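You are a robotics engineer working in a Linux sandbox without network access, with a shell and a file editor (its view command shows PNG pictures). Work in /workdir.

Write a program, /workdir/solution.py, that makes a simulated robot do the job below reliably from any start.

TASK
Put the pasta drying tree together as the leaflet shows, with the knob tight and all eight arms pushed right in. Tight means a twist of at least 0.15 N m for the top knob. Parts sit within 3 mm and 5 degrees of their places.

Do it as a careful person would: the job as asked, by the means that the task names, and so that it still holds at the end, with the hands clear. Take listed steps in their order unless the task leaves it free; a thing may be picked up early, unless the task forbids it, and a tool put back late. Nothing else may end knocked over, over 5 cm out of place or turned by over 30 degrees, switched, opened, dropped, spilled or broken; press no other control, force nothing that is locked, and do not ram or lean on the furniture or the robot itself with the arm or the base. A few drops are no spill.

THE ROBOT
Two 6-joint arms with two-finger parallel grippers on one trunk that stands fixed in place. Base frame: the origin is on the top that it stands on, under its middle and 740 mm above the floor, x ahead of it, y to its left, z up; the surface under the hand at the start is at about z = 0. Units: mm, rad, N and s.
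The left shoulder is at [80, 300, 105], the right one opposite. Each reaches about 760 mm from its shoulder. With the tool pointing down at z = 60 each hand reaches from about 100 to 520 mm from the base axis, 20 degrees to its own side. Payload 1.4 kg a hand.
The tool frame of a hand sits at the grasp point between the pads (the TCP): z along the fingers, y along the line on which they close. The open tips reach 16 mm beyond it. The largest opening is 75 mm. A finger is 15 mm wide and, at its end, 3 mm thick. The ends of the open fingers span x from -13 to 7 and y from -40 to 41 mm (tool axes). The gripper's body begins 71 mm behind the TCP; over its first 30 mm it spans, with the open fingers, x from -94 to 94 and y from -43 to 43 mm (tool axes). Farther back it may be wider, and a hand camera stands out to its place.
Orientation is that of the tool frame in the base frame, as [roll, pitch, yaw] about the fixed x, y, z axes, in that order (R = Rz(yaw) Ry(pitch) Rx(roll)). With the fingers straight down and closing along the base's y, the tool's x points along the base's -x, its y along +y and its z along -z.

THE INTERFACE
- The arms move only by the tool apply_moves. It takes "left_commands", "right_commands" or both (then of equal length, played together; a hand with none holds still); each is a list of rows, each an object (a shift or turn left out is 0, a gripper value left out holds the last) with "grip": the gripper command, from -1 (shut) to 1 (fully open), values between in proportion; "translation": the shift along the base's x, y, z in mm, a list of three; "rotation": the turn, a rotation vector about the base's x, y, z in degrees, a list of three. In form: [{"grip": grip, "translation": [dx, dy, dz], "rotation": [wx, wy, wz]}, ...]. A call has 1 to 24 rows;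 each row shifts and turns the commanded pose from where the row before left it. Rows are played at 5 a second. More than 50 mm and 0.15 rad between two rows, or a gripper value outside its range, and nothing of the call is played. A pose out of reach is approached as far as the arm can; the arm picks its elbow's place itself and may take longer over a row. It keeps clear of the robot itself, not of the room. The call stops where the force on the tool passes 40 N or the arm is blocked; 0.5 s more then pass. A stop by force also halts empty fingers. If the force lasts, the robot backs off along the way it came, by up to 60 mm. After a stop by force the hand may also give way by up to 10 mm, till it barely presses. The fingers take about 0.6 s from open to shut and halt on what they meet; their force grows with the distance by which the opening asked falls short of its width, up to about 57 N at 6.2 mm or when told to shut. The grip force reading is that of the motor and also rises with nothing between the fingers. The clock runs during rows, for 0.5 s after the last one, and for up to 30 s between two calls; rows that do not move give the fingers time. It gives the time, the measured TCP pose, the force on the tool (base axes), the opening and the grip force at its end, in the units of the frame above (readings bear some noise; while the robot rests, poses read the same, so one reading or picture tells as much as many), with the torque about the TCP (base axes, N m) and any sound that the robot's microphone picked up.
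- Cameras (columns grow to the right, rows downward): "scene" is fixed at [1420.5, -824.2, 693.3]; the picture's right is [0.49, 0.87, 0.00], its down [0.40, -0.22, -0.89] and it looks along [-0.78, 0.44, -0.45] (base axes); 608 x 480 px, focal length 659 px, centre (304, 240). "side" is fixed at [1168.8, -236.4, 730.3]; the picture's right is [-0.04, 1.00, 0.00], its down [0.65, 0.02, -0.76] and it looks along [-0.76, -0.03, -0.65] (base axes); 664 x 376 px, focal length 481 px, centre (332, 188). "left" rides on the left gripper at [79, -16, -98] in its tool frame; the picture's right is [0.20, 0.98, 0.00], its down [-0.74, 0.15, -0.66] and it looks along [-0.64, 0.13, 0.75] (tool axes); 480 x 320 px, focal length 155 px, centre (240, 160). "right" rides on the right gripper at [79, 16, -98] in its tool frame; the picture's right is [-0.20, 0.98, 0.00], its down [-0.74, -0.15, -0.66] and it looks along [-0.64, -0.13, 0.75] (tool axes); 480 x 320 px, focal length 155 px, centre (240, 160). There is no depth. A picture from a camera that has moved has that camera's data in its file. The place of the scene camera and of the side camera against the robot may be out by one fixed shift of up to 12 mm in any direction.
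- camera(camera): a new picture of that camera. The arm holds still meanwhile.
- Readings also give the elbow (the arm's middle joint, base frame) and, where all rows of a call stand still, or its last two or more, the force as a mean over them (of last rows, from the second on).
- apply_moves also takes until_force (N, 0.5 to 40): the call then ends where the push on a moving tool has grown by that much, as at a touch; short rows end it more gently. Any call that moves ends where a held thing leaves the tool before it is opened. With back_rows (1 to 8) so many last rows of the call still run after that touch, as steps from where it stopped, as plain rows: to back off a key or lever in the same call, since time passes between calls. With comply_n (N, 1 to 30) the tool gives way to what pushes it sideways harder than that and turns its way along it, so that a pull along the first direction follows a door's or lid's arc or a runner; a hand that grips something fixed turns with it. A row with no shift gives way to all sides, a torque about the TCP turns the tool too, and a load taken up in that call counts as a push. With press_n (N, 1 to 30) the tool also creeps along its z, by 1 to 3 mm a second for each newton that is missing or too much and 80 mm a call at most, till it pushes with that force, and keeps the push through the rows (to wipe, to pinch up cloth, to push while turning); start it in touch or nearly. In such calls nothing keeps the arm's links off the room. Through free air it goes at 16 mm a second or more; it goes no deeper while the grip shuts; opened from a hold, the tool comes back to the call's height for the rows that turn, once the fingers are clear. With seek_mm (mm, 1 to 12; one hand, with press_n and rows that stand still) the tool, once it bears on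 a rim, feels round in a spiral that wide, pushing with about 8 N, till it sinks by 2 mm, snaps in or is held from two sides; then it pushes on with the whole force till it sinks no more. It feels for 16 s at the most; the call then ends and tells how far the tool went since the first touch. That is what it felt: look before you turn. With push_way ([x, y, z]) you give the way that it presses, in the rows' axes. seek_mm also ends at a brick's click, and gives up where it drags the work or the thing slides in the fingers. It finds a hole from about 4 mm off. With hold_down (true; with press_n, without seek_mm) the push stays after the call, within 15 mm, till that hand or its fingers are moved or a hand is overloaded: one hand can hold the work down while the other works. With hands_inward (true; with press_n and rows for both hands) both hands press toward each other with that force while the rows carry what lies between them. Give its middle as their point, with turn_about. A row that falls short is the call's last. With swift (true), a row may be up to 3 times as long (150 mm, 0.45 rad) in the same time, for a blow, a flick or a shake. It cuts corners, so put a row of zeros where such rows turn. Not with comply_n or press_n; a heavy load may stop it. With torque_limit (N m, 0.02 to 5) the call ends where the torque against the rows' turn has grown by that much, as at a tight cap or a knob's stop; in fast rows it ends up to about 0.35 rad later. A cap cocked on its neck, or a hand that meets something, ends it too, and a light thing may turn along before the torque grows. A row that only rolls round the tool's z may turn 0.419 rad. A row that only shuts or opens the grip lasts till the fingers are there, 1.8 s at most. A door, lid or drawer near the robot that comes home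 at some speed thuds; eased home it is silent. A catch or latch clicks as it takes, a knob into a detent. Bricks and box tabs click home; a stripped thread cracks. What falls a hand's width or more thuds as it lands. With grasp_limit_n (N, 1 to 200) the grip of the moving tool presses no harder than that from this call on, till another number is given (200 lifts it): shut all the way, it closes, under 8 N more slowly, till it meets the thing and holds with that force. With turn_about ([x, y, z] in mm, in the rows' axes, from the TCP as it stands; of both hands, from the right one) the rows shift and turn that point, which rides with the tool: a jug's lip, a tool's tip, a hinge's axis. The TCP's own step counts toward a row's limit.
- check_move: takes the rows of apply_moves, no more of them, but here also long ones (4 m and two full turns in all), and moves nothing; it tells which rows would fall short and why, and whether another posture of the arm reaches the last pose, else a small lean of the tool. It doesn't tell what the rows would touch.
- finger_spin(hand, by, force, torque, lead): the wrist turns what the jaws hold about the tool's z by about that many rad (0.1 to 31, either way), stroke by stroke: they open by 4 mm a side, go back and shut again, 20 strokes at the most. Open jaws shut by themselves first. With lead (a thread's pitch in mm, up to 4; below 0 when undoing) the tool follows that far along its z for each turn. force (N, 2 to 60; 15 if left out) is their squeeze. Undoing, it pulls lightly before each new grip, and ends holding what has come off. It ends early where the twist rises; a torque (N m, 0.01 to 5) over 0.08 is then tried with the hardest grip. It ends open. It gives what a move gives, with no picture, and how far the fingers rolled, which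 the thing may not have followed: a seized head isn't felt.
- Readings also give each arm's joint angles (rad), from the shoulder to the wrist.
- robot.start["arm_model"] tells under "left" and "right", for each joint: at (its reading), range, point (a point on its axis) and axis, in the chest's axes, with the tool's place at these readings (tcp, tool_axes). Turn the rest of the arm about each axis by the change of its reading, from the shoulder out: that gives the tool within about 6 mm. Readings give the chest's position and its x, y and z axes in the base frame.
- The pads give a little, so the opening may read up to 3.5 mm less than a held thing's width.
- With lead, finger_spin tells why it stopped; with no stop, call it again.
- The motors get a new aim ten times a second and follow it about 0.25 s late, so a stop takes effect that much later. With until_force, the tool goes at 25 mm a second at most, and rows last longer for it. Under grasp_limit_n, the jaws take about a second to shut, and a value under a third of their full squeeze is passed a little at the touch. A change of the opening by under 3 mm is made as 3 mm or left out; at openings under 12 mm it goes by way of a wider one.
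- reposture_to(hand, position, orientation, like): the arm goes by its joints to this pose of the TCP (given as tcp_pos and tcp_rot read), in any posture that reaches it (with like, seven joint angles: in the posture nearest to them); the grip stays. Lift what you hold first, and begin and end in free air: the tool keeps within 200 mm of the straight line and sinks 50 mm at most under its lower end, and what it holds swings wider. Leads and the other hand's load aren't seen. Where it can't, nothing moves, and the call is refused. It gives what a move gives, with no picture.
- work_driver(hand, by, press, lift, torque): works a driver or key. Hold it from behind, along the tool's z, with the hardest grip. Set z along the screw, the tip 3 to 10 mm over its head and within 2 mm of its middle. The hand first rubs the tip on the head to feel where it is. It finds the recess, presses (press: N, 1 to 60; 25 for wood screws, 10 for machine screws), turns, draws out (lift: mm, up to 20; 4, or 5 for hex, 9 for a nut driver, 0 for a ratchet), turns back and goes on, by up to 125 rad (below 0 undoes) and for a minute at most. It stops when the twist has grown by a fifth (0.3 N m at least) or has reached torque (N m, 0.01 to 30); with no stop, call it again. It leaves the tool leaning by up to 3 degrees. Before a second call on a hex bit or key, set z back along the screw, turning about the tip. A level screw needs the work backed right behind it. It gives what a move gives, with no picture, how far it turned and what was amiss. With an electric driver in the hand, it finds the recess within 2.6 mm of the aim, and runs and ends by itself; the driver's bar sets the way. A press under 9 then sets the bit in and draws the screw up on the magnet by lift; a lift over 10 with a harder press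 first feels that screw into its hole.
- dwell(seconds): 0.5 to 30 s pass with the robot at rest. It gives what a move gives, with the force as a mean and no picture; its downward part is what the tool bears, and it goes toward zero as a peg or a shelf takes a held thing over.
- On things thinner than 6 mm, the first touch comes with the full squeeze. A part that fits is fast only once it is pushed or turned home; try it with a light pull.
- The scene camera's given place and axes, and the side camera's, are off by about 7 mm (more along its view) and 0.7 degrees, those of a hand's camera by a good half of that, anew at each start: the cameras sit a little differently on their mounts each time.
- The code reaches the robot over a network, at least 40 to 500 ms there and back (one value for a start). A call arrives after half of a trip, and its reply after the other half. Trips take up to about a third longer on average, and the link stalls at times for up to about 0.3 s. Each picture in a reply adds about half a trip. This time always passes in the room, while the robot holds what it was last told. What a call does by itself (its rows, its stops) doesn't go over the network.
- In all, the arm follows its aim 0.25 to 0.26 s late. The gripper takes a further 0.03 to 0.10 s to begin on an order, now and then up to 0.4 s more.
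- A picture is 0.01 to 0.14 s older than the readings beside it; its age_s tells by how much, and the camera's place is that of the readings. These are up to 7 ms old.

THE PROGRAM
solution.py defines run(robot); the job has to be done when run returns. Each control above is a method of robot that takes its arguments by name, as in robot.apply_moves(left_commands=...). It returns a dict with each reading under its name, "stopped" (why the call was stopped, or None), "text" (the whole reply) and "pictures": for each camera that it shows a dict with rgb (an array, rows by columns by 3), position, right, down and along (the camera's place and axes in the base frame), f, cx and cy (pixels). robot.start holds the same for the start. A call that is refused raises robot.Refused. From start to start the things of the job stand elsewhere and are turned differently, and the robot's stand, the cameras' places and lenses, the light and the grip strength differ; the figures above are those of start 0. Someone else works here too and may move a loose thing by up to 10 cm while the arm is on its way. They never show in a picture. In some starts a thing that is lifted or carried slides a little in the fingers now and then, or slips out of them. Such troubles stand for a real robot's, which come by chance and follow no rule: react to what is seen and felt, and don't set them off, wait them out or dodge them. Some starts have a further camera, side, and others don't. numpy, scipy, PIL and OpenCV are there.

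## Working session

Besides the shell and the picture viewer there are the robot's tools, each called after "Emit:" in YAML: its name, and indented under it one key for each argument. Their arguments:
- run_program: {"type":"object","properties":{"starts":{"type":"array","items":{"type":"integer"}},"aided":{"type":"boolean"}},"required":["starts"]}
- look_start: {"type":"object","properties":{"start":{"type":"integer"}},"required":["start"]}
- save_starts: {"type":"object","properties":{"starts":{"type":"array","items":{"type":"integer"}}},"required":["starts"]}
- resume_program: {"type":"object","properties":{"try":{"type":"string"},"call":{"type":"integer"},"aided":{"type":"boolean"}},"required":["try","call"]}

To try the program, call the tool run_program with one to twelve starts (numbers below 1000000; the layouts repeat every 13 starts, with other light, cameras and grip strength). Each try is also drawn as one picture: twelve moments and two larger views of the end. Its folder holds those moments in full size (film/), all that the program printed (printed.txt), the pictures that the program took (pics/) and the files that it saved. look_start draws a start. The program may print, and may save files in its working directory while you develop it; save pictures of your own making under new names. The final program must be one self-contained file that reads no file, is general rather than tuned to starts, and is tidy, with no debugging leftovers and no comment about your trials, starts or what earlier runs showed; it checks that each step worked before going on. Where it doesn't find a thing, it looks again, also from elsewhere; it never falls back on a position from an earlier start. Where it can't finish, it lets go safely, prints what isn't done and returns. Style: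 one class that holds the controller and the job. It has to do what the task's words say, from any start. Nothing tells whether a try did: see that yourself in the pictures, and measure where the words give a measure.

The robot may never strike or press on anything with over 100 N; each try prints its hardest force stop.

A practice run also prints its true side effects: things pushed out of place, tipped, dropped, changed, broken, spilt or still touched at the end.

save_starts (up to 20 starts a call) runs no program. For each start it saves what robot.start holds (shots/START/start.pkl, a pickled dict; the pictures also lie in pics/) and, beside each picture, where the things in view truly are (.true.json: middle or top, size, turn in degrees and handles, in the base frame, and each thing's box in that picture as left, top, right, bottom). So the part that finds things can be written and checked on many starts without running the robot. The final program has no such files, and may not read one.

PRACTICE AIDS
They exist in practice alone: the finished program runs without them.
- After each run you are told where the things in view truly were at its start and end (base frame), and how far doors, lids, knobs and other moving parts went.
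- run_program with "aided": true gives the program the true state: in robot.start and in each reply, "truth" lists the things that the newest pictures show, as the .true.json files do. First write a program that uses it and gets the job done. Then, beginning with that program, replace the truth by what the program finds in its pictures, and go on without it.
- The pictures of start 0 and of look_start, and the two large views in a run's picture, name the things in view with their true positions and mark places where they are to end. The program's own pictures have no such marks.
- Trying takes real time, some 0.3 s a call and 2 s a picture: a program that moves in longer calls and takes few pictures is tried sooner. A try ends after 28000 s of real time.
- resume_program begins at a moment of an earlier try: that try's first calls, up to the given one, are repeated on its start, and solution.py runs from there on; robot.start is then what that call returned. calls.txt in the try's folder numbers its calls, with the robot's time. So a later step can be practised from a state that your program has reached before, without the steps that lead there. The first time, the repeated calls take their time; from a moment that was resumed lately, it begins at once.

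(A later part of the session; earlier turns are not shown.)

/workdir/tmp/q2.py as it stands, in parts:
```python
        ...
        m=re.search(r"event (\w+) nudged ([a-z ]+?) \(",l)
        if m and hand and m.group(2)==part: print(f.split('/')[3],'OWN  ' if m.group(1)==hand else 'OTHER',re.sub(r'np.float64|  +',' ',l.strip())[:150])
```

Emit:
run_program:
  starts: [65,66,69,71,74,129,67,68,70,72]

```text
start 65: the program ran to its end; ended at 2281 s after 1084 calls; force stops 0; side effects: none; picture: runs/044_start65/film.png
truly, at the start (base frame, mm): lower cross foot middle [310.0, -325.0, 15.0], turned 78.0 degrees; upper cross foot middle [256.0, -39.0, 15.0], turned -86.0 degrees; pasta tree post middle [519.0, -335.0, 14.0], turned 142.0 degrees; pale hub middle [407.0, -185.0, 13.0], turned -136.0 degrees; drying arm middle [671.0, -428.0, 18.0], turned 138.0 degrees; drying arm middle [647.0, -406.0, 18.0], turned 138.0 degrees; drying arm middle [624.0, -384.0, 18.0], turned 138.0 degrees; drying arm middle [600.0, -363.0, 18.0], turned 138.0 degrees; dark hub middle [547.0, -530.0, 13.0], turned -1.0 degrees; drying arm middle [153.0, 82.0, 18.0], turned 144.0 degrees; drying arm middle [128.0, 101.0, 18.0], turned 144.0 degrees; drying arm middle [102.0, 120.0, 18.0], turned 144.0 degrees; drying arm middle [76.0, 139.0, 18.0], turned 144.0 degrees; spacer collar middle [185.0, -179.0, 15.0], turned -51.0 degrees; top knob middle [19.0, 167.0, 18.0], turned -118.0 degrees; leaflet middle [423.0, -652.0, 133.0], turned 134.0 degrees
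truly, at the end (base frame, mm): lower cross foot middle [330.0, -41.0, 15.0], turned 90.0 degrees; upper cross foot middle [330.0, -41.0, 15.0], turned 180.0 degrees; pasta tree post middle [330.0, -41.0, 152.0], turned -91.0 degrees; pale hub middle [330.0, -41.0, 223.0], turned 179.0 degrees; drying arm middle [397.0, -111.0, 275.0], turned 30.0 degrees; drying arm middle [326.0, -138.0, 219.0], turned 176.0 degrees; drying arm middle [263.0, 30.0, 275.0], turned -135.0 degrees; drying arm middle [332.0, 56.0, 219.0], turned -179.0 degrees; dark hub middle [330.0, -41.0, 279.0], turned 134.0 degrees; drying arm middle [232.0, -37.0, 219.0], turned -98.0 degrees; drying arm middle [428.0, -43.0, 219.0], turned 87.0 degrees; drying arm middle [258.0, -106.0, 275.0], turned -52.0 degrees; drying arm middle [399.0, 28.0, 275.0], turned -30.0 degrees; spacer collar middle [330.0, -42.0, 251.0], turned -76.0 degrees; top knob middle [330.0, -41.0, 309.0], turned -56.0 degrees; leaflet middle [423.0, -652.0, 133.0], turned 134.0 degrees

start 66: the program ran to its end; ended at 2252 s after 1098 calls; force stops 0; side effects: none; picture: runs/044_start66/film.png
truly, at the start (base frame, mm): lower cross foot middle [453.0, -194.0, 15.0], turned -29.0 degrees; upper cross foot middle [218.0, 49.0, 15.0], turned -135.0 degrees; pasta tree post middle [546.0, -340.0, 14.0], turned 134.0 degrees; pale hub middle [341.0, -339.0, 13.0], turned -82.0 degrees; drying arm middle [675.0, -442.0, 18.0], turned 168.0 degrees; drying arm middle [644.0, -435.0, 18.0], turned 168.0 degrees; drying arm middle [613.0, -429.0, 18.0], turned 168.0 degrees; drying arm middle [581.0, -422.0, 18.0], turned 168.0 degrees; dark hub middle [563.0, -647.0, 13.0], turned -68.0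 degrees; drying arm middle [144.0, 76.0, 18.0], turned 137.0 degrees; drying arm middle [121.0, 98.0, 18.0], turned 137.0 degrees; drying arm middle [98.0, 120.0, 18.0], turned 137.0 degrees; drying arm middle [74.0, 142.0, 18.0], turned 137.0 degrees; spacer collar middle [271.0, -99.0, 15.0], turned -134.0 degrees; top knob middle [1.0, 196.0, 18.0], turned 59.0 degrees; dowel rest middle [629.0, -432.0, 8.0], turned -102.0 degrees
truly, at the end (base frame, mm): lower cross foot middle [414.0, -150.0, 15.0], turned -46.0 degrees; upper cross foot middle [414.0, -150.0, 15.0], turned -136.0 degrees; pasta tree post middle [414.0, -150.0, 152.0], turned -136.0 degrees; pale hub middle [414.0, -150.0, 223.0], turned -47.0 degrees; drying arm middle [418.0, -53.0, 276.0], turned 157.0 degrees; drying arm middle [413.0, -248.0, 276.0], turned -4.0 degrees; drying arm middle [481.0, -221.0, 219.0], turned 30.0 degrees; drying arm middle [348.0, -79.0, 219.0], turned -136.0 degrees; dark hub middle [414.0, -150.0, 279.0], turned -2.0 degrees; drying arm middle [483.0, -81.0, 219.0], turned 150.0 degrees; drying arm middle [317.0, -149.0, 275.0], turned -95.0 degrees; drying arm middle [342.0, -216.0, 219.0], turned 127.0 degrees; drying arm middle [511.0, -156.0, 275.0], turned 82.0 degrees; spacer collar middle [414.0, -151.0, 251.0], turned 158.0 degrees; top knob middle [414.0, -150.0, 309.0], turned -65.0 degrees; leaflet middle [373.0, -714.0, 133.0], turned 144.0 degrees

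start 69: the program ran to its end; ended at 3319 s after 1636 calls; force stops 0; side effects: none; picture: runs/044_start69/film.png
truly, at the start (base frame, mm): lower cross foot middle [258.0, -188.0, 15.0], turned 29.0 degrees; upper cross foot middle [237.0, -33.0, 15.0], turned -169.0 degrees; pasta tree post middle [213.0, -524.0, 14.0], turned 80.0 degrees; pale hub middle [210.0, -359.0, 13.0], turned -81.0 degrees; drying arm middle [286.0, -733.0, 18.0], turned 102.0 degrees; drying arm middle [280.0, -701.0, 18.0], turned 102.0 degrees; drying arm middle [273.0, -670.0, 18.0], turned 102.0 degrees; drying arm middle [266.0, -639.0, 18.0], turned 102.0 degrees; dark hub middle [138.0, -751.0, 13.0], turned -150.0 degrees; drying arm middle [276.0, 57.0, 18.0], turned 95.0 degrees; drying arm middle [273.0, 89.0, 18.0], turned 95.0 degrees; drying arm middle [270.0, 121.0, 18.0], turned 95.0 degrees; drying arm middle [267.0, 153.0, 18.0], turned 95.0 degrees; spacer collar middle [104.0, 97.0, 15.0], turned 165.0 degrees; top knob middle [311.0, 218.0, 18.0], turned 149.0 degrees; dowel rest middle [272.0, 104.0, 8.0], turned -175.0 degrees
truly, at the end (base frame, mm): lower cross foot middle [307.0, -132.0, 15.0], turned 3.0 degrees; upper cross foot middle [307.0, -132.0, 15.0], turned -87.0 degrees; pasta tree post middle [307.0, -132.0, 152.0], turned 3.0 degrees; pale hub middle [307.0, -133.0, 223.0], turned 3.0 degrees; drying arm middle [379.0, -197.0, 276.0], turned 46.0 degrees; drying arm middle [209.0, -134.0, 219.0], turned 91.0 degrees; drying arm middle [233.0, -68.0, 275.0], turned -129.0 degrees; drying arm middle [316.0, -230.0, 219.0], turned -178.0 degrees; dark hub middle [307.0, -132.0, 279.0], turned -42.0 degrees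; drying arm middle [306.0, -35.0, 219.0], turned -176.0 degrees; drying arm middle [373.0, -61.0, 275.0], turned 141.0 degrees; drying arm middle [404.0, -126.0, 219.0], turned 99.0 degrees; drying arm middle [242.0, -206.0, 275.0], turned -43.0 degrees; spacer collar middle [307.0, -133.0, 251.0], turned 81.0 degrees; top knob middle [307.0, -132.0, 309.0], turned 176.0 degrees

start 71: the program ran to its end; ended at 2092 s after 942 calls; force stops 0; side effects: none; picture: runs/044_start71/film.png
truly, at the start (base frame, mm): lower cross foot middle [330.0, -207.0, 15.0], turned 65.0 degrees; upper cross foot middle [175.0, -54.0, 15.0], turned 46.0 degrees; pasta tree post middle [540.0, -335.0, 14.0], turned 132.0 degrees; pale hub middle [426.0, -310.0, 13.0], turned 37.0 degrees; drying arm middle [698.0, -412.0, 18.0], turned 122.0 degrees; drying arm middle [681.0, -385.0, 18.0], turned 122.0 degrees; drying arm middle [664.0, -358.0, 18.0], turned 122.0 degrees; drying arm middle [647.0, -331.0, 18.0], turned 122.0 degrees; dark hub middle [476.0, -547.0, 13.0], turned 38.0 degrees; drying arm middle [178.0, 42.0, 18.0], turned 129.0 degrees; drying arm middle [158.0, 66.0, 18.0], turned 129.0 degrees; drying arm middle [138.0, 91.0, 18.0], turned 129.0 degrees; drying arm middle [117.0, 116.0, 18.0], turned 129.0 degrees; spacer collar middle [38.0, 131.0, 15.0], turned 86.0 degrees; top knob middle [-146.0, 61.0, 18.0], turned -102.0 degrees; dowel rest middle [673.0, -372.0, 8.0], turned -148.0 degrees
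truly, at the end (base frame, mm): lower cross foot middle [298.0, -103.0, 15.0], turned 71.0 degrees; upper cross foot middle [298.0, -103.0, 15.0], turned -18.0 degrees; pasta tree post middle [298.0, -103.0, 152.0], turned -109.0 degrees; pale hub middle [298.0, -103.0, 223.0], turned 71.0 degrees; drying arm middle [256.0, -15.0, 275.0], turned -154.0 degrees; drying arm middle [385.0, -60.0, 276.0], turned 112.0 degrees; drying arm middle [332.0, -12.0, 219.0], turned 161.0 degrees; drying arm middle [390.0, -136.0, 219.0], turned -94.0 degrees; dark hub middle [298.0, -103.0, 279.0], turned 116.0 degrees; drying arm middle [265.0, -195.0, 219.0], turned 147.0 degrees; drying arm middle [205.0, -75.0, 219.0], turned -111.0 degrees; drying arm middle [211.0, -148.0, 275.0], turned -66.0 degrees; drying arm middle [340.0, -190.0, 275.0], turned 25.0 degrees; spacer collar middle [297.0, -102.0, 251.0], turned 4.0 degrees; top knob middle [298.0, -103.0, 309.0], turned -38.0 degrees; leaflet middle [250.0, -625.0, 133.0], turned 134.0 degrees

start 74: the program ran to its end; ended at 2327 s after 1210 calls; force stops 0; side effects: none; picture: runs/044_start74/film.png
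truly, at the start (base frame, mm): lower cross foot middle [276.0, -209.0, 15.0], turned 128.0 degrees; upper cross foot middle [223.0, -43.0, 15.0], turned -177.0 degrees; pasta tree post middle [249.0, -535.0, 14.0], turned 93.0 degrees; pale hub middle [57.0, -655.0, 13.0], turned 137.0 degrees; drying arm middle [273.0, -705.0, 18.0], turned 106.0 degrees; drying arm middle [264.0, -674.0, 18.0], turned 106.0 degrees; drying arm middle [255.0, -643.0, 18.0], turned 106.0 degrees; drying arm middle [246.0, -613.0, 18.0], turned 106.0 degrees; dark hub middle [206.0, -441.0, 13.0], turned -51.0 degrees; drying arm middle [285.0, 33.0, 18.0], turned 71.0 degrees; drying arm middle [295.0, 64.0, 18.0], turned 71.0 degrees; drying arm middle [306.0, 94.0, 18.0], turned 71.0 degrees; drying arm middle [316.0, 124.0, 18.0], turned 71.0 degrees; spacer collar middle [75.0, 51.0, 15.0], turned 22.0 degrees; top knob middle [124.0, 190.0, 18.0], turned 4.0 degrees; dowel rest middle [300.0, 78.0, 8.0], turned 161.0 degrees
truly, at the end (base frame, mm): lower cross foot middle [274.0, -135.0, 15.0], turned 177.0 degrees; upper cross foot middle [274.0, -134.0, 15.0], turned -93.0 degrees; pasta tree post middle [274.0, -135.0, 152.0], turned -92.0 degrees; pale hub middle [274.0, -134.0, 223.0], turned -93.0 degrees; drying arm middle [338.0, -207.0, 276.0], turned 36.0 degrees; drying arm middle [271.0, -232.0, 219.0], turned 174.0 degrees; drying arm middle [209.0, -62.0, 275.0], turned -134.0 degrees; drying arm middle [279.0, -37.0, 219.0], turned -179.0 degrees; dark hub middle [274.0, -134.0, 279.0], turned -48.0 degrees; drying arm middle [371.0, -140.0, 219.0], turned 100.0 degrees; drying arm middle [177.0, -132.0, 219.0], turned -93.0 degrees; drying arm middle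 [347.0, -70.0, 275.0], turned 133.0 degrees; drying arm middle [203.0, -200.0, 275.0], turned -49.0 degrees; spacer collar middle [275.0, -135.0, 251.0], turned 99.0 degrees; top knob middle [274.0, -135.0, 309.0], turned -79.0 degrees; dowel rest middle [259.0, -657.0, 8.0], turned -164.0 degrees

start 129: the program ran to its end; ended at 2334 s after 1073 calls; force stops 0; side effects: none; picture: runs/044_start129/film.png
truly, at the start (base frame, mm): lower cross foot middle [466.0, -240.0, 15.0], turned 38.0 degrees; upper cross foot middle [320.0, -92.0, 15.0], turned -134.0 degrees; pasta tree post middle [532.0, -309.0, 14.0], turned 129.0 degrees; pale hub middle [512.0, -472.0, 13.0], turned 134.0 degrees; drying arm middle [684.0, -444.0, 18.0], turned 126.0 degrees; drying arm middle [666.0, -418.0, 18.0], turned 126.0 degrees; drying arm middle [647.0, -392.0, 18.0], turned 126.0 degrees; drying arm middle [629.0, -366.0, 18.0], turned 126.0 degrees; dark hub middle [747.0, -506.0, 13.0], turned 81.0 degrees; drying arm middle [193.0, 88.0, 18.0], turned 162.0 degrees; drying arm middle [162.0, 98.0, 18.0], turned 162.0 degrees; drying arm middle [131.0, 107.0, 18.0], turned 162.0 degrees; drying arm middle [101.0, 117.0, 18.0], turned 162.0 degrees; spacer collar middle [174.0, -214.0, 15.0], turned 73.0 degrees; top knob middle [-17.0, 236.0, 18.0], turned 155.0 degrees; leaflet middle [389.0, -601.0, 133.0], turned 140.0 degrees
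truly, at the end (base frame, mm): lower cross foot middle [405.0, -133.0, 15.0], turned 58.0 degrees; upper cross foot middle [405.0, -132.0, 15.0], turned 148.0 degrees; pasta tree post middle [405.0, -133.0, 152.0], turned -122.0 degrees; pale hub middle [405.0, -133.0, 223.0], turned -123.0 degrees; drying arm middle [383.0, -38.0, 276.0], turned -165.0 degrees; drying arm middle [500.0, -110.0, 276.0], turned 99.0 degrees; drying arm middle [461.0, -53.0, 219.0], turned 146.0 degrees; drying arm middle [485.0, -188.0, 219.0], turned -109.0 degrees; dark hub middle [405.0, -133.0, 279.0], turned 103.0 degrees; drying arm middle [353.0, -215.0, 219.0], turned 134.0 degrees; drying arm middle [323.0, -80.0, 219.0], turned -136.0 degrees; drying arm middle [311.0, -155.0, 275.0], turned 101.0 degrees; drying arm middle [425.0, -228.0, 275.0], turned 9.0 degrees; spacer collar middle [405.0, -133.0, 251.0], turned 168.0 degrees; top knob middle [405.0, -133.0, 309.0], turned 71.0 degrees; leaflet middle [389.0, -601.0, 133.0], turned 140.0 degrees

start 67: the program ran to its end; ended at 465 s after 206 calls; force stops 0; side effects: tree cross is still touched; picture: runs/044_start67/film.png
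truly, at the start (base frame, mm): lower cross foot middle [414.0, -303.0, 15.0], turned -148.0 degrees; upper cross foot middle [302.0, -120.0, 15.0], turned -38.0 degrees; pasta tree post middle [482.0, -373.0, 14.0], turned 130.0 degrees; pale hub middle [473.0, -527.0, 13.0], turned -131.0 degrees; drying arm middle [693.0, -433.0, 18.0], turned 148.0 degrees; drying arm middle [666.0, -416.0, 18.0], turned 148.0 degrees; drying arm middle [638.0, -399.0, 18.0], turned 148.0 degrees; drying arm middle [611.0, -382.0, 18.0], turned 148.0 degrees; dark hub middle [554.0, -598.0, 13.0], turned 165.0 degrees; drying arm middle [212.0, 57.0, 18.0], turned 149.0 degrees; drying arm middle [185.0, 74.0, 18.0], turned 149.0 degrees; drying arm middle [157.0, 90.0, 18.0], turned 149.0 degrees; drying arm middle [130.0, 107.0, 18.0], turned 149.0 degrees; spacer collar middle [144.0, -168.0, 15.0], turned 134.0 degrees; top knob middle [23.0, 139.0, 18.0], turned -42.0 degrees; dowel rest middle [653.0, -408.0, 8.0], turned -122.0 degrees
truly, at the end (base frame, mm): lower cross foot middle [344.0, -64.0, 15.0], turned 148.0 degrees; upper cross foot middle [324.0, -413.0, 360.0], turned -25.0 degrees; pasta tree post middle [482.0, -373.0, 14.0], turned 130.0 degrees; pale hub middle [473.0, -527.0, 13.0], turned -131.0 degrees; drying arm middle [693.0, -433.0, 18.0], turned 148.0 degrees; drying arm middle [666.0, -416.0, 18.0], turned 148.0 degrees; drying arm middle [638.0, -399.0, 18.0], turned 148.0 degrees; drying arm middle [611.0, -382.0, 18.0], turned 148.0 degrees; dark hub middle [554.0, -598.0, 13.0], turned 165.0 degrees; drying arm middle [212.0, 57.0, 18.0], turned 149.0 degrees; drying arm middle [185.0, 74.0, 18.0], turned 149.0 degrees; drying arm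 middle [157.0, 90.0, 18.0], turned 149.0 degrees; drying arm middle [130.0, 107.0, 18.0], turned 149.0 degrees; spacer collar middle [144.0, -168.0, 15.0], turned 134.0 degrees; top knob middle [23.0, 139.0, 18.0], turned -42.0 degrees; leaflet middle [371.0, -711.0, 133.0], turned 145.0 degrees

start 68: the program ran to its end; ended at 2034 s after 1026 calls; force stops 0; side effects: none; picture: runs/044_start68/film.png
truly, at the start (base frame, mm): lower cross foot middle [392.0, -301.0, 15.0], turned 78.0 degrees; upper cross foot middle [130.0, -145.0, 15.0], turned 129.0 degrees; pasta tree post middle [532.0, -355.0, 14.0], turned 131.0 degrees; pale hub middle [550.0, -455.0, 13.0], turned 141.0 degrees; drying arm middle [703.0, -411.0, 18.0], turned 140.0 degrees; drying arm middle [679.0, -390.0, 18.0], turned 140.0 degrees; drying arm middle [655.0, -369.0, 18.0], turned 140.0 degrees; drying arm middle [630.0, -349.0, 18.0], turned 140.0 degrees; dark hub middle [502.0, -559.0, 13.0], turned 147.0 degrees; drying arm middle [228.0, 17.0, 18.0], turned 126.0 degrees; drying arm middle [209.0, 43.0, 18.0], turned 126.0 degrees; drying arm middle [191.0, 69.0, 18.0], turned 126.0 degrees; drying arm middle [172.0, 94.0, 18.0], turned 126.0 degrees; spacer collar middle [424.0, -38.0, 15.0], turned 12.0 degrees; top knob middle [69.0, 130.0, 18.0], turned 41.0 degrees; dowel rest middle [667.0, -380.0, 8.0], turned -130.0 degrees
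truly, at the end (base frame, mm): lower cross foot middle [431.0, -189.0, 15.0], turned -48.0 degrees; upper cross foot middle [431.0, -189.0, 15.0], turned 42.0 degrees; pasta tree post middle [431.0, -189.0, 152.0], turned -138.0 degrees; pale hub middle [431.0, -189.0, 223.0], turned -138.0 degrees; drying arm middle [505.0, -126.0, 219.0], turned 132.0 degrees; drying arm middle [366.0, -117.0, 219.0], turned 46.0 degrees; drying arm middle [497.0, -261.0, 219.0], turned -124.0 degrees; drying arm middle [528.0, -193.0, 276.0], turned 84.0 degrees; dark hub middle [431.0, -189.0, 279.0], turned 178.0 degrees; drying arm middle [361.0, -257.0, 219.0], turned 130.0 degrees; drying arm middle [428.0, -286.0, 275.0], turned -2.0 degrees; drying arm middle [436.0, -92.0, 275.0], turned -166.0 degrees; drying arm middle [334.0, -187.0, 275.0], turned -95.0 degrees; spacer collar middle [432.0, -190.0, 251.0], turned 7.0 degrees; top knob middle [431.0, -189.0, 309.0], turned -61.0 degrees; leaflet middle [318.0, -703.0, 133.0], turned 135.0 degrees

start 70: the program ran to its end; ended at 2193 s after 950 calls; force stops 0; side effects: none; picture: runs/044_start70/film.png
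truly, at the start (base frame, mm): lower cross foot middle [159.0, -134.0, 15.0], turned 69.0 degrees; upper cross foot middle [387.0, -218.0, 15.0], turned 129.0 degrees; pasta tree post middle [480.0, -370.0, 14.0], turned 138.0 degrees; pale hub middle [291.0, -331.0, 13.0], turned 162.0 degrees; drying arm middle [711.0, -409.0, 18.0], turned 155.0 degrees; drying arm middle [682.0, -396.0, 18.0], turned 155.0 degrees; drying arm middle [653.0, -382.0, 18.0], turned 155.0 degrees; drying arm middle [624.0, -369.0, 18.0], turned 155.0 degrees; dark hub middle [527.0, -455.0, 13.0], turned 129.0 degrees; drying arm middle [187.0, 98.0, 18.0], turned 160.0 degrees; drying arm middle [156.0, 109.0, 18.0], turned 160.0 degrees; drying arm middle [126.0, 120.0, 18.0], turned 160.0 degrees; drying arm middle [96.0, 131.0, 18.0], turned 160.0 degrees; spacer collar middle [259.0, -200.0, 15.0], turned -31.0 degrees; top knob middle [-44.0, 142.0, 18.0], turned 1.0 degrees; leaflet middle [283.0, -582.0, 133.0], turned 136.0 degrees
truly, at the end (base frame, mm): lower cross foot middle [337.0, -53.0, 15.0], turned 162.0 degrees; upper cross foot middle [337.0, -53.0, 15.0], turned -108.0 degrees; pasta tree post middle [337.0, -53.0, 152.0], turned -107.0 degrees; pale hub middle [337.0, -53.0, 223.0], turned 162.0 degrees; drying arm middle [292.0, 33.0, 276.0], turned -175.0 degrees; drying arm middle [383.0, -139.0, 275.0], turned -152.0 degrees; drying arm middle [429.0, -86.0, 219.0], turned -97.0 degrees; drying arm middle [245.0, -23.0, 219.0], turned 74.0 degrees; dark hub middle [337.0, -54.0, 279.0], turned -153.0 degrees; drying arm middle [368.0, 39.0, 219.0], turned 163.0 degrees; drying arm middle [305.0, -145.0, 219.0], turned 147.0 degrees; drying arm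 middle [251.0, -99.0, 275.0], turned 116.0 degrees; drying arm middle [422.0, -7.0, 275.0], turned -57.0 degrees; spacer collar middle [338.0, -54.0, 251.0], turned 38.0 degrees; top knob middle [337.0, -53.0, 309.0], turned -110.0 degrees; leaflet middle [283.0, -582.0, 133.0], turned 136.0 degrees

start 72: the program ran to its end; ended at 2268 s after 1121 calls; force stops 0; side effects: none; picture: runs/044_start72/film.png
truly, at the start (base frame, mm): lower cross foot middle [275.0, -326.0, 15.0], turned 51.0 degrees; upper cross foot middle [322.0, -97.0, 15.0], turned -121.0 degrees; pasta tree post middle [437.0, -324.0, 14.0], turned 147.0 degrees; pale hub middle [586.0, -190.0, 13.0], turned 31.0 degrees; drying arm middle [642.0, -375.0, 18.0], turned 146.0 degrees; drying arm middle [616.0, -358.0, 18.0], turned 146.0 degrees; drying arm middle [589.0, -340.0, 18.0], turned 146.0 degrees; drying arm middle [562.0, -322.0, 18.0], turned 146.0 degrees; dark hub middle [690.0, -505.0, 13.0], turned -110.0 degrees; drying arm middle [240.0, 6.0, 18.0], turned 123.0 degrees; drying arm middle [222.0, 33.0, 18.0], turned 123.0 degrees; drying arm middle [205.0, 60.0, 18.0], turned 123.0 degrees; drying arm middle [188.0, 87.0, 18.0], turned 123.0 degrees; spacer collar middle [47.0, -74.0, 15.0], turned 118.0 degrees; top knob middle [120.0, 169.0, 18.0], turned -82.0 degrees; dowel rest middle [603.0, -349.0, 8.0], turned -124.0 degrees
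truly, at the end (base frame, mm): lower cross foot middle [398.0, -95.0, 15.0], turned 58.0 degrees; upper cross foot middle [398.0, -95.0, 15.0], turned 148.0 degrees; pasta tree post middle [398.0, -95.0, 152.0], turned -122.0 degrees; pale hub middle [398.0, -95.0, 223.0], turned 58.0 degrees; drying arm middle [493.0, -74.0, 275.0], turned 89.0 degrees; drying arm middle [423.0, -189.0, 275.0], turned 2.0 degrees; drying arm middle [377.0, -1.0, 275.0], turned -165.0 degrees; drying arm middle [318.0, -41.0, 219.0], turned -124.0 degrees; dark hub middle [399.0, -95.0, 279.0], turned -77.0 degrees; drying arm middle [449.0, -13.0, 219.0], turned -30.0 degrees; drying arm middle [482.0, -145.0, 219.0], turned -116.0 degrees; drying arm middle [304.0, -116.0, 275.0], turned 101.0 degrees; drying arm middle [344.0, -176.0, 219.0], turned -39.0 degrees; spacer collar middle [398.0, -95.0, 251.0], turned 13.0 degrees; top knob middle [398.0, -95.0, 309.0], turned -133.0 degrees; leaflet middle [383.0, -708.0, 133.0], turned 136.0 degrees
```

```bash
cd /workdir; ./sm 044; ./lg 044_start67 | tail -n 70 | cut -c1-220
```

```text
=== 044_start65 END wall 3259 robot 2879 cpu 280
push in arm 6 1 :: | 840 apply_moves stopped in row 10 (left hand): the held thing left the tool; the commanded pose is now the measured one ['stopped in row 10 (left han
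push in arm 6 1 :: [840 #251 t=1809] FAILURE the dowel slipped out of the fingers
=== 044_start66 END wall 3134 robot 2835 cpu 211
fit the upper foot 1 :: [55 #23 t=120] event scene found upper foot 0.95 True [165.86 -13.08 15. ]
fit the upper foot 1 :: [56 #24 t=120] FAILURE the upper foot doesn't show
=== 044_start67 END wall 608 robot 513 cpu 44
fit the upper foot 1 :: [140 #50 t=389] FAILURE the upper foot doesn't go in
fit the upper foot 2 :: [145 #52 t=401] event side found collar 0.9 True [ 64.63 -152.7 15. ]
fit the upper foot 2 :: [145 #52 t=401] event side found post 0.9 True [ 436.99 -364.55 14. ]
fit the upper foot 2 :: [145 #52 t=401] event side found pale hub 0.94 True [ 429.16 -524.63 13. ]
fit the upper foot 2 :: [145 #52 t=401] event side found dark hub 0.96 True [ 517.07 -595.56 13. ]
fit the upper foot 2 :: [155 #61 t=411] FAILURE the upper foot can't be put in its place as it is held
fit the upper foot 3 :: [170 #72 t=430] FAILURE the upper foot can't be put in its place as it is held
fit the upper foot 4 :: [175 #74 t=438] event side found lower foot 0.78 True [279.65 -43.12 15. ]
fit the upper foot 4 :: [177 #76 t=438] FAILURE the upper foot can't be put in its place as it is held
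fit the upper foot 5 :: [181 #77 t=444] event scene found rack 0.9 True [ 82.97 113.62 12.08]
fit the upper foot 5 :: [184 #80 t=444] FAILURE the upper foot can't be put in its place as it is held
fit the upper foot 6 :: [191 #84 t=450] FAILURE the upper foot can't be put in its place as it is held
fit the upper foot 7 :: [198 #88 t=456] FAILURE the upper foot can't be put in its place as it is held
fit the upper foot 8 :: [205 #92 t=462] FAILURE the upper foot can't be put in its place as it is held
=== 044_start68 END wall 3017 robot 2686 cpu 239
=== 044_start69 END wall 4827 robot 4344 cpu 396
fit the pale hub 1 :: | 143 apply_moves stopped in row 6 (right hand): the held thing left the tool; the commanded pose is now the measured one ['stopped in row 6 (right 
fit the pale hub 1 :: [143 #53 t=330] FAILURE the pale hub slipped out of the fingers
fit the pale hub 2 :: [150 #54 t=351] event scene found pale hub 0.98 False [ 218.33 -356.74 13. ]
push in arm 1 1 :: [544 #158 t=1282] FAILURE the dowel has moved
push in arm 2 1 :: [825 #256 t=1769] FAILURE an arm doesn't go right in
push in arm 4 1 :: [1068 #343 t=2212] FAILURE an arm doesn't go right in
=== 044_start70 END wall 3162 robot 2863 cpu 208
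push in arm 7 1 :: [847 #273 t=1983] event left found rack 0.95 True [ 668.5 -393.13 11.99]
=== 044_start71 END wall 3171 robot 2609 cpu 451
fit the pale hub 1 :: [140 #52 t=285] FAILURE the pale hub isn't where it was
fit the pale hub 2 :: [144 #53 t=294] event scene found pale hub 0.95 False [ 389.94 -228.98 13. ]
push in arm 7 1 :: [807 #261 t=1735] FAILURE the dowel can't be put in its place as it is held
=== 044_start72 END wall 3286 robot 2951 cpu 230
push in arm 2 1 :: | 571 apply_moves stopped in row 7 (right hand): the held thing left the tool; the commanded pose is now the measured one ['stopped in row 7 (right han
push in arm 2 1 :: [571 #158 t=1216] FAILURE the dowel slipped out of the fingers
push in arm 4 1 :: | 725 apply_moves None ['left hand out of reach, approached as far as the arm can: row 1 (row 1: the arm is stretched; short by 7.0 mm and 0.0 rad)']
push in arm 4 1 :: [725 #219 t=1542] FAILURE a move of the left arm was hindered
=== 044_start74 END wall 3543 robot 3248 cpu 196
push in arm 7 1 :: [1066 #329 t=2048] FAILURE an arm doesn't go right in
=== 044_start129 END wall 3424 robot 2911 cpu 407
[82 #30 t=208] centred 1.4
[84 #31 t=214] centred 1.2
[85 #31 t=220] eased -2 (-0.4-1.4j) [-0.34 -1.34 4.69] [1.5, 2.2, 0.6]
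[86 #31 t=225] eased -8 (-0.4-1.4j) [-0.54 -1.44 4.63] [2.1, 1.5, 4.4]
[87 #32 t=225] looked [ 0.58 -0.18 4.42]
[92 #33 t=242] centred 1.4
[94 #34 t=248] centred 1.4
[96 #35 t=253] centred 1.4
[97 #35 t=259] eased -2 (0.4+1.4j) [0.97 1.27 5.05] [0.4, -0.4, 0.3]
[98 #35 t=264] eased -8 (0.4+1.4j) [0.87 1.43 4.71] [1.8, 0.6, 4.1]
[99 #36 t=264] looked [1.53 0.41 4.52]
[102 #37 t=272] centred 0.2
[103 #37 t=277] eased -1 (1.2-0.3j) [1.01 0.41 5.13] [-0.5, 0.7, 0.4]
[104 #37 t=282] eased -7 (1.2-0.3j) [1.02 0.61 4.72] [0.8, 1.4, 4.2]
[105 #38 t=282] looked [1.52 0.24 4.57]
[109 #39 t=295] centred 2.1
[111 #40 t=300] centred 1.8
[113 #41 t=306] centred 1.5
[114 #41 t=311] eased -1 (-1.2+0.3j) [-0.87 0.15 4.79] [0.0, -0.4, -0.1]
[115 #41 t=317] eased -7 (-1.2+0.3j) [-0.81 0.32 4.68] [1.7, 1.9, 4.0]
[116 #42 t=317] looked [0.78 0.02 4.66]
[119 #43 t=324] centred 2.3
[121 #44 t=329] centred 1.9
[123 #45 t=335] centred 1.5
[124 #45 t=341] eased -1 (-0.8-2.9j) [-0.75 -2.13 4.58] [1.7, 2.7, 1.7]
[125 #45 t=346] eased -7 (-0.8-2.9j) [-0.94 -2.3 4.53] [0.2, 0.6, 3.9]
[126 #46 t=346] looked [ 0.45 -0.47 4.37]
[131 #47 t=363] centred 2.4
[133 #48 t=369] centred 2.2
[135 #49 t=374] centred 2.2
[136 #49 t=380] eased -2 (0.8+2.9j) [1.68 3.33 5.18] [1.0, -0.3, 1.9]
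[137 #49 t=385] eased -8 (0.8+2.9j) [1.44 3.91 5.08] [2.3, 1.2, 4.4]
[138 #50 t=385] looked [1.77 0.75 4.83]
[140 #50 t=389] FAILURE the upper foot doesn't go in
[140 #50 t=389] STEP fit the upper foot 2
[144 #51 t=401] event scene nudged upper foot (0.26, 382) (0.98, 353) [-3.3 -1.32 15.01 -0.34 -0.08 0.28]
[145 #52 t=401] event side nudged upper foot (0.14, 276) (0.99, 210) [-1.9 0.17 14.42 -0.41 -1.5 -0.61]
[145 #52 t=401] event side found collar 0.9 True [ 64.63 -152.7 15. ]
[145 #52 t=401] event side found post 0.9 True [ 436.99 -364.55 14. ]
[145 #52 t=401] event side found pale hub 0.94 True [ 429.16 -524.63 13. ]
[145 #52 t=401] event side found dark hub 0.96 True [ 517.07 -595.56 13. ]
[148 #55 t=401] event scene nudged upper foot (0.26, 319) (0.99, 342) [ 4.41 1.1 -8.61 0.49 1.53 0.6 ]
[149 #56 t=401] event side nudged upper foot (0.36, 216) (0.98, 208) [-4.09 -0.17 9.24 -0.54 -1.43 -0.74]
[151 #58 t=401] SEARCH lower foot [294.75 -50.84 15. ] False
[152 #59 t=401] event scene nudged upper foot (0.14, 319) (0.98, 340) [ 5.59 1.1 -8.11 0.5 1.52 0.66]
[153 #60 t=401] event side nudged upper foot (0.59, 206) (0.99, 209) [-4.09 -0. 8.23 -0.52 -1.55 -0.46]
[155 #61 t=411] FAILURE the upper foot can't be put in its place as it is held
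[155 #61 t=411] STEP fit the upper foot 3
[159 #62 t=419] event scene nudged upper foot (0.23, 319) (0.96, 335) [ 4.85 1.09 -8.26 0.87 1.61 0.2 ]
[160 #63 t=419] event side nudged upper foot (0.41, 243) (0.99, 243) [-4.78 -0.3 7.98 -0.55 -1.47 -0.88]
[163 #66 t=419] event scene nudged upper foot (0.33, 318) (0.97, 332) [ 5.12 1.12 -6.81 0.48 1.61 0.82]
[164 #67 t=419] event side nudged upper foot (0.58, 239) (0.99, 241) [-5.09 -0.43 7.33 -0.64 -1.57 -0.91]
[166 #69 t=419] SEARCH lower foot [294.38 -50.47 15. ] False
[167 #70 t=419] event scene nudged upper foot (0.36, 315) (0.98, 329) [ 5.87 1.1 -6.78 0.32 1.45 0.98]
[168 #71 t=419] event side nudged upper foot (0.4, 239) (0.98, 237) [-5.07 -0.29 6.85 -0.36 -1.48 -0.91]
[170 #72 t=430] FAILURE the upper foot can't be put in its place as it is held
[170 #72 t=430] STEP fit the upper foot 4
[175 #74 t=438] event side found lower foot 0.78 True [279.65 -43.12 15. ]
[177 #76 t=438] FAILURE the upper foot can't be put in its place as it is held
[177 #76 t=438] STEP fit the upper foot 5
[181 #77 t=444] event scene found rack 0.9 True [ 82.97 113.62 12.08]
[184 #80 t=444] FAILURE the upper foot can't be put in its place as it is held
[184 #80 t=444] STEP fit the upper foot 6
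[191 #84 t=450] FAILURE the upper foot can't be put in its place as it is held
[191 #84 t=450] STEP fit the upper foot 7
[198 #88 t=456] FAILURE the upper foot can't be put in its place as it is held
[198 #88 t=456] STEP fit the upper foot 8
[205 #92 t=462] FAILURE the upper foot can't be put in its place as it is held
Not done: fit the upper foot, fit the post, fit the pale hub, fit the collar, fit the dark hub, fit the knob, tighten the knob, push in arm 1, push in arm 2, push in arm 3, push in arm 4, push in arm 
[206 #92 t=465] END wall 608 robot 513 cpu 44
```

View /workdir/runs/044_start67/film.png

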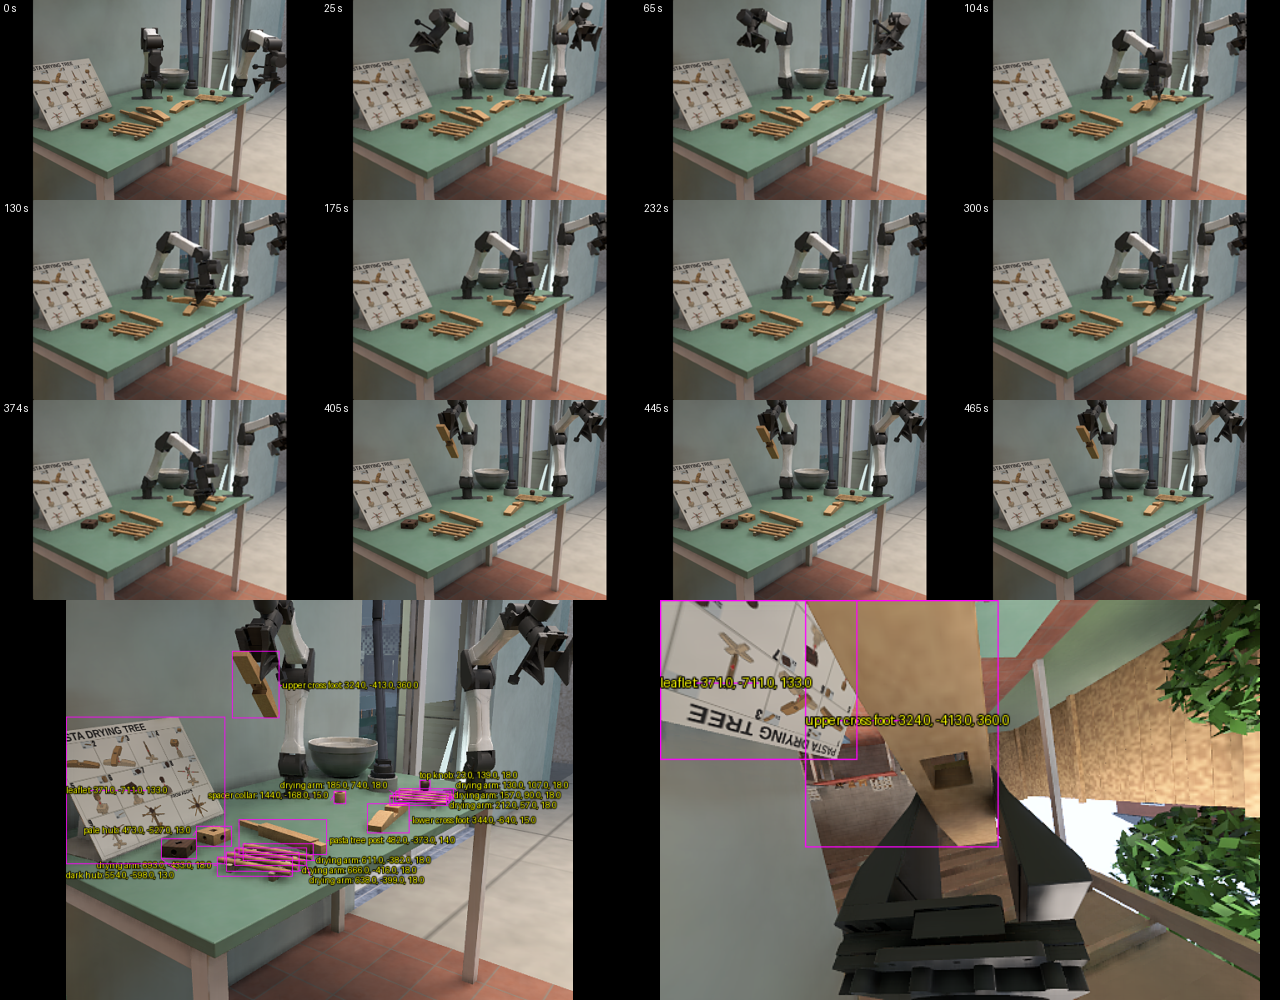

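```bash
cd /workdir; ./lg 044_start67 | head -n 50 | cut -c1-200; K=1.3 C=3 ./py tmp/sh.py 044_start67 23 24 25 26 27 32 38 46 50 2>&1 | sed 's/np.float64//g' | cut -c1-200
```

```text
[0 #0 t=0] STEP look over the table 1
[7 #1 t=17] event scene found lower foot 0.82 False [ 345.46 -279.14 15. ]
[7 #1 t=17] event scene found rack 0.86 False [ 602.2 -388.43 12. ]
[8 #2 t=17] event side found upper foot 0.79 False [226.27 -83.47 15. ]
[12 #5 t=25] event right nudged pale hub (0.5, 152) (0.93, 148) [ 8.91 5.99 0.08 0.01 0.02 -0.67]
[16 #7 t=32] event right found post 0.85 True [ 474.76 -409.09 14. ]
[16 #7 t=32] event right found lower foot 0.85 True [ 406.31 -334.92 15. ]
[16 #7 t=32] event right found collar 0.96 True [ 124.28 -199.76 15. ]
[21 #9 t=46] event right nudged lower foot (0.3, 290) (0.82, 290) [ 8.1 13.45 0.01 -0.05 -0.01 -0.42]
[21 #9 t=46] event right nudged post (0.42, 207) (0.98, 225) [-7.53 0.01 -4.74 0.01 -0.46 0.05]
[21 #9 t=46] event right nudged collar (0.22, 124) (0.94, 126) [ 7. 10.18 -0.02 -0.02 -0.02 -0.03]
[23 #10 t=50] event right nudged lower foot (0.18, 377) (0.99, 394) [-4.63 13.28 -0.03 -0.03 0.01 0.4 ]
[23 #10 t=50] event right nudged post (0.06, 272) (0.94, 242) [-16.72 -0.06 4.63 -0.02 0.41 0. ]
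[23 #10 t=50] event right nudged collar (0.46, 144) (0.99, 146) [-6.3 3.53 -0.02 -0.01 0. 0.03]
[23 #10 t=50] event right found dark hub 0.95 True [ 540.09 -613.03 13. ]
[23 #10 t=50] event right found upper foot 0.95 True [ 297.52 -141.23 15. ]
[23 #10 t=50] event right found pale hub 0.95 True [ 457.42 -541.04 13. ]
[27 #12 t=61] event left found rack 0.83 True [ 646.62 -417.73 12.14]
[27 #12 t=61] event left found knob 0.91 True [ 7.57 140.69 17.5 ]
[29 #13 t=65] event left found rack 0.78 True [159.4 79.3 12.08]
[31 #14 t=69] STEP lay the lower foot 1
[31 #14 t=69] site 9.691852196949142 350 -70 150.0 [('upper foot', 0.22351383696341146)]
[31 #14 t=69] FETCH lower foot direct 4.3 right detour inf None
[31 #14 t=69] TAKE right lower foot [-36. 0. 24. 0. 180.01 0. ] [ -1.08 20.66 103.46 55.69 0.09 -32.01]
[35 #15 t=91] event right nudged upper foot (0.22, 602) (0.92, 583) [ -0.61 -10.75 0.39 -0.11 0.05 -0.95]
[35 #15 t=91] event right nudged pale hub (0.58, 342) (0.98, 353) [ 7.28 -3.53 -0.11 0.1 0.04 0.79]
[35 #15 t=91] event right nudged dark hub (0.5, 155) (0.94, 178) [ 5.56 -4.27 -0.05 0.14 0.07 0.14]
[35 #15 t=91] hover [-0.71 -2.72 0.3 0.04 0.05 -0.32] [0.73 0.55 0.85 0.24 0.24 0.3 ]
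[38 #16 t=95] at grasp [ 0.84 0.5 1.1 -0.3 -0.01 0.28]
[41 #17 t=99] lifted 39.8 [-2.5 0.57 -1.64 -0.05 -2.32 -0.41] [0.78 0.41 0.86 0.45 0.4 0.28]
[44 #18 t=107] put lower foot [ 0.06 -2.8 4.28 -0.47 -0.16 -0.08]
[47 #19 t=110] event right nudged collar (0.3, 92) (0.94, 159) [10.21 2.35 0.08 0.04 0.04 -0.02]
[47 #19 t=110] STEP fit the upper foot 1
[47 #19 t=110] FETCH upper foot direct 4.5 right detour inf None
[47 #19 t=110] TAKE right upper foot [ -34.61 0. 23.88 -179.33 0. 15.69] [ 28.43 12.64 112.87 50.53 9.13 66.55]
[50 #20 t=115] hover [ 0.24 -0.03 -0.23 0.03 -0.08 0.09] [0.59 0.44 0.75 0.17 0.18 0.26]
[53 #21 t=119] at grasp [-1.72 -0.72 -1.02 0.14 -0.14 0. ]
[56 #22 t=123] lifted 39.6 [-3.2 0.25 -2.37 -0.2 -0.78 -0.1 ] [0.62 0.37 0.73 0.43 0.22 0.25]
[58 #23 t=128] event right nudged rack (0.58, 383) (0.98, 502) [ 8.03 8.04 0.16 0.02 0.02 -0.43]
[59 #24 t=128] MATE upper foot ['right'] [-2.25 1.18 41.31] [ 40.75 31. 87.89 52.38 -2.44 -18.19]
[63 #25 t=141] centred 1.4
[65 #26 t=146] centred 0.3
[66 #26 t=152] eased 24 -0j [ 0.65 1.57 28.17] [2.4, 2.3, -0.2]
[67 #26 t=157] eased 18 -0j [ 0.93 1.59 23.11] [2.3, 2.8, -0.2]
[68 #26 t=162] eased 0 -0j [ 0.88 1.51 14.26] [0.3, 1.2, 4.5]
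[69 #26 t=168] eased -6 -0j [ 0.86 2.2 12.33] [1.9, 1.2, 5.3]
[70 #27 t=168] looked [ 1.11 2.03 14.3 ]
[73 #28 t=175] centred 0.4
[74 #28 t=180] eased 8 -0j [ 0.76 0.08 12.78] [0.7, -0.5, -1.3]
[75 #28 t=186] eased 2 -0j [1.07 0.26 7.79] [0.7, 0.0, -1.1]
23 right call 58 lower foot((0.92), 821) upper foot((0.8), 532)
24 right call 59 lower foot((0.98), 825) upper foot((0.81), 526)
25 right call 63 lower foot((0.97), 859) upper foot((0.81), 521)
26 right call 65 lower foot((0.99), 860) upper foot((0.83), 523)
27 right call 70 lower foot((0.94), 1137) upper foot((0.87), 569)
32 right call 87 lower foot((0.95), 1117) upper foot((0.93), 538)
38 right call 105 lower foot((0.96), 1132) upper foot((0.94), 535)
46 right call 126 lower foot((0.96), 1133) upper foot((0.95), 535)
50 right call 138 lower foot((0.98), 1133) upper foot((0.92), 535)
```

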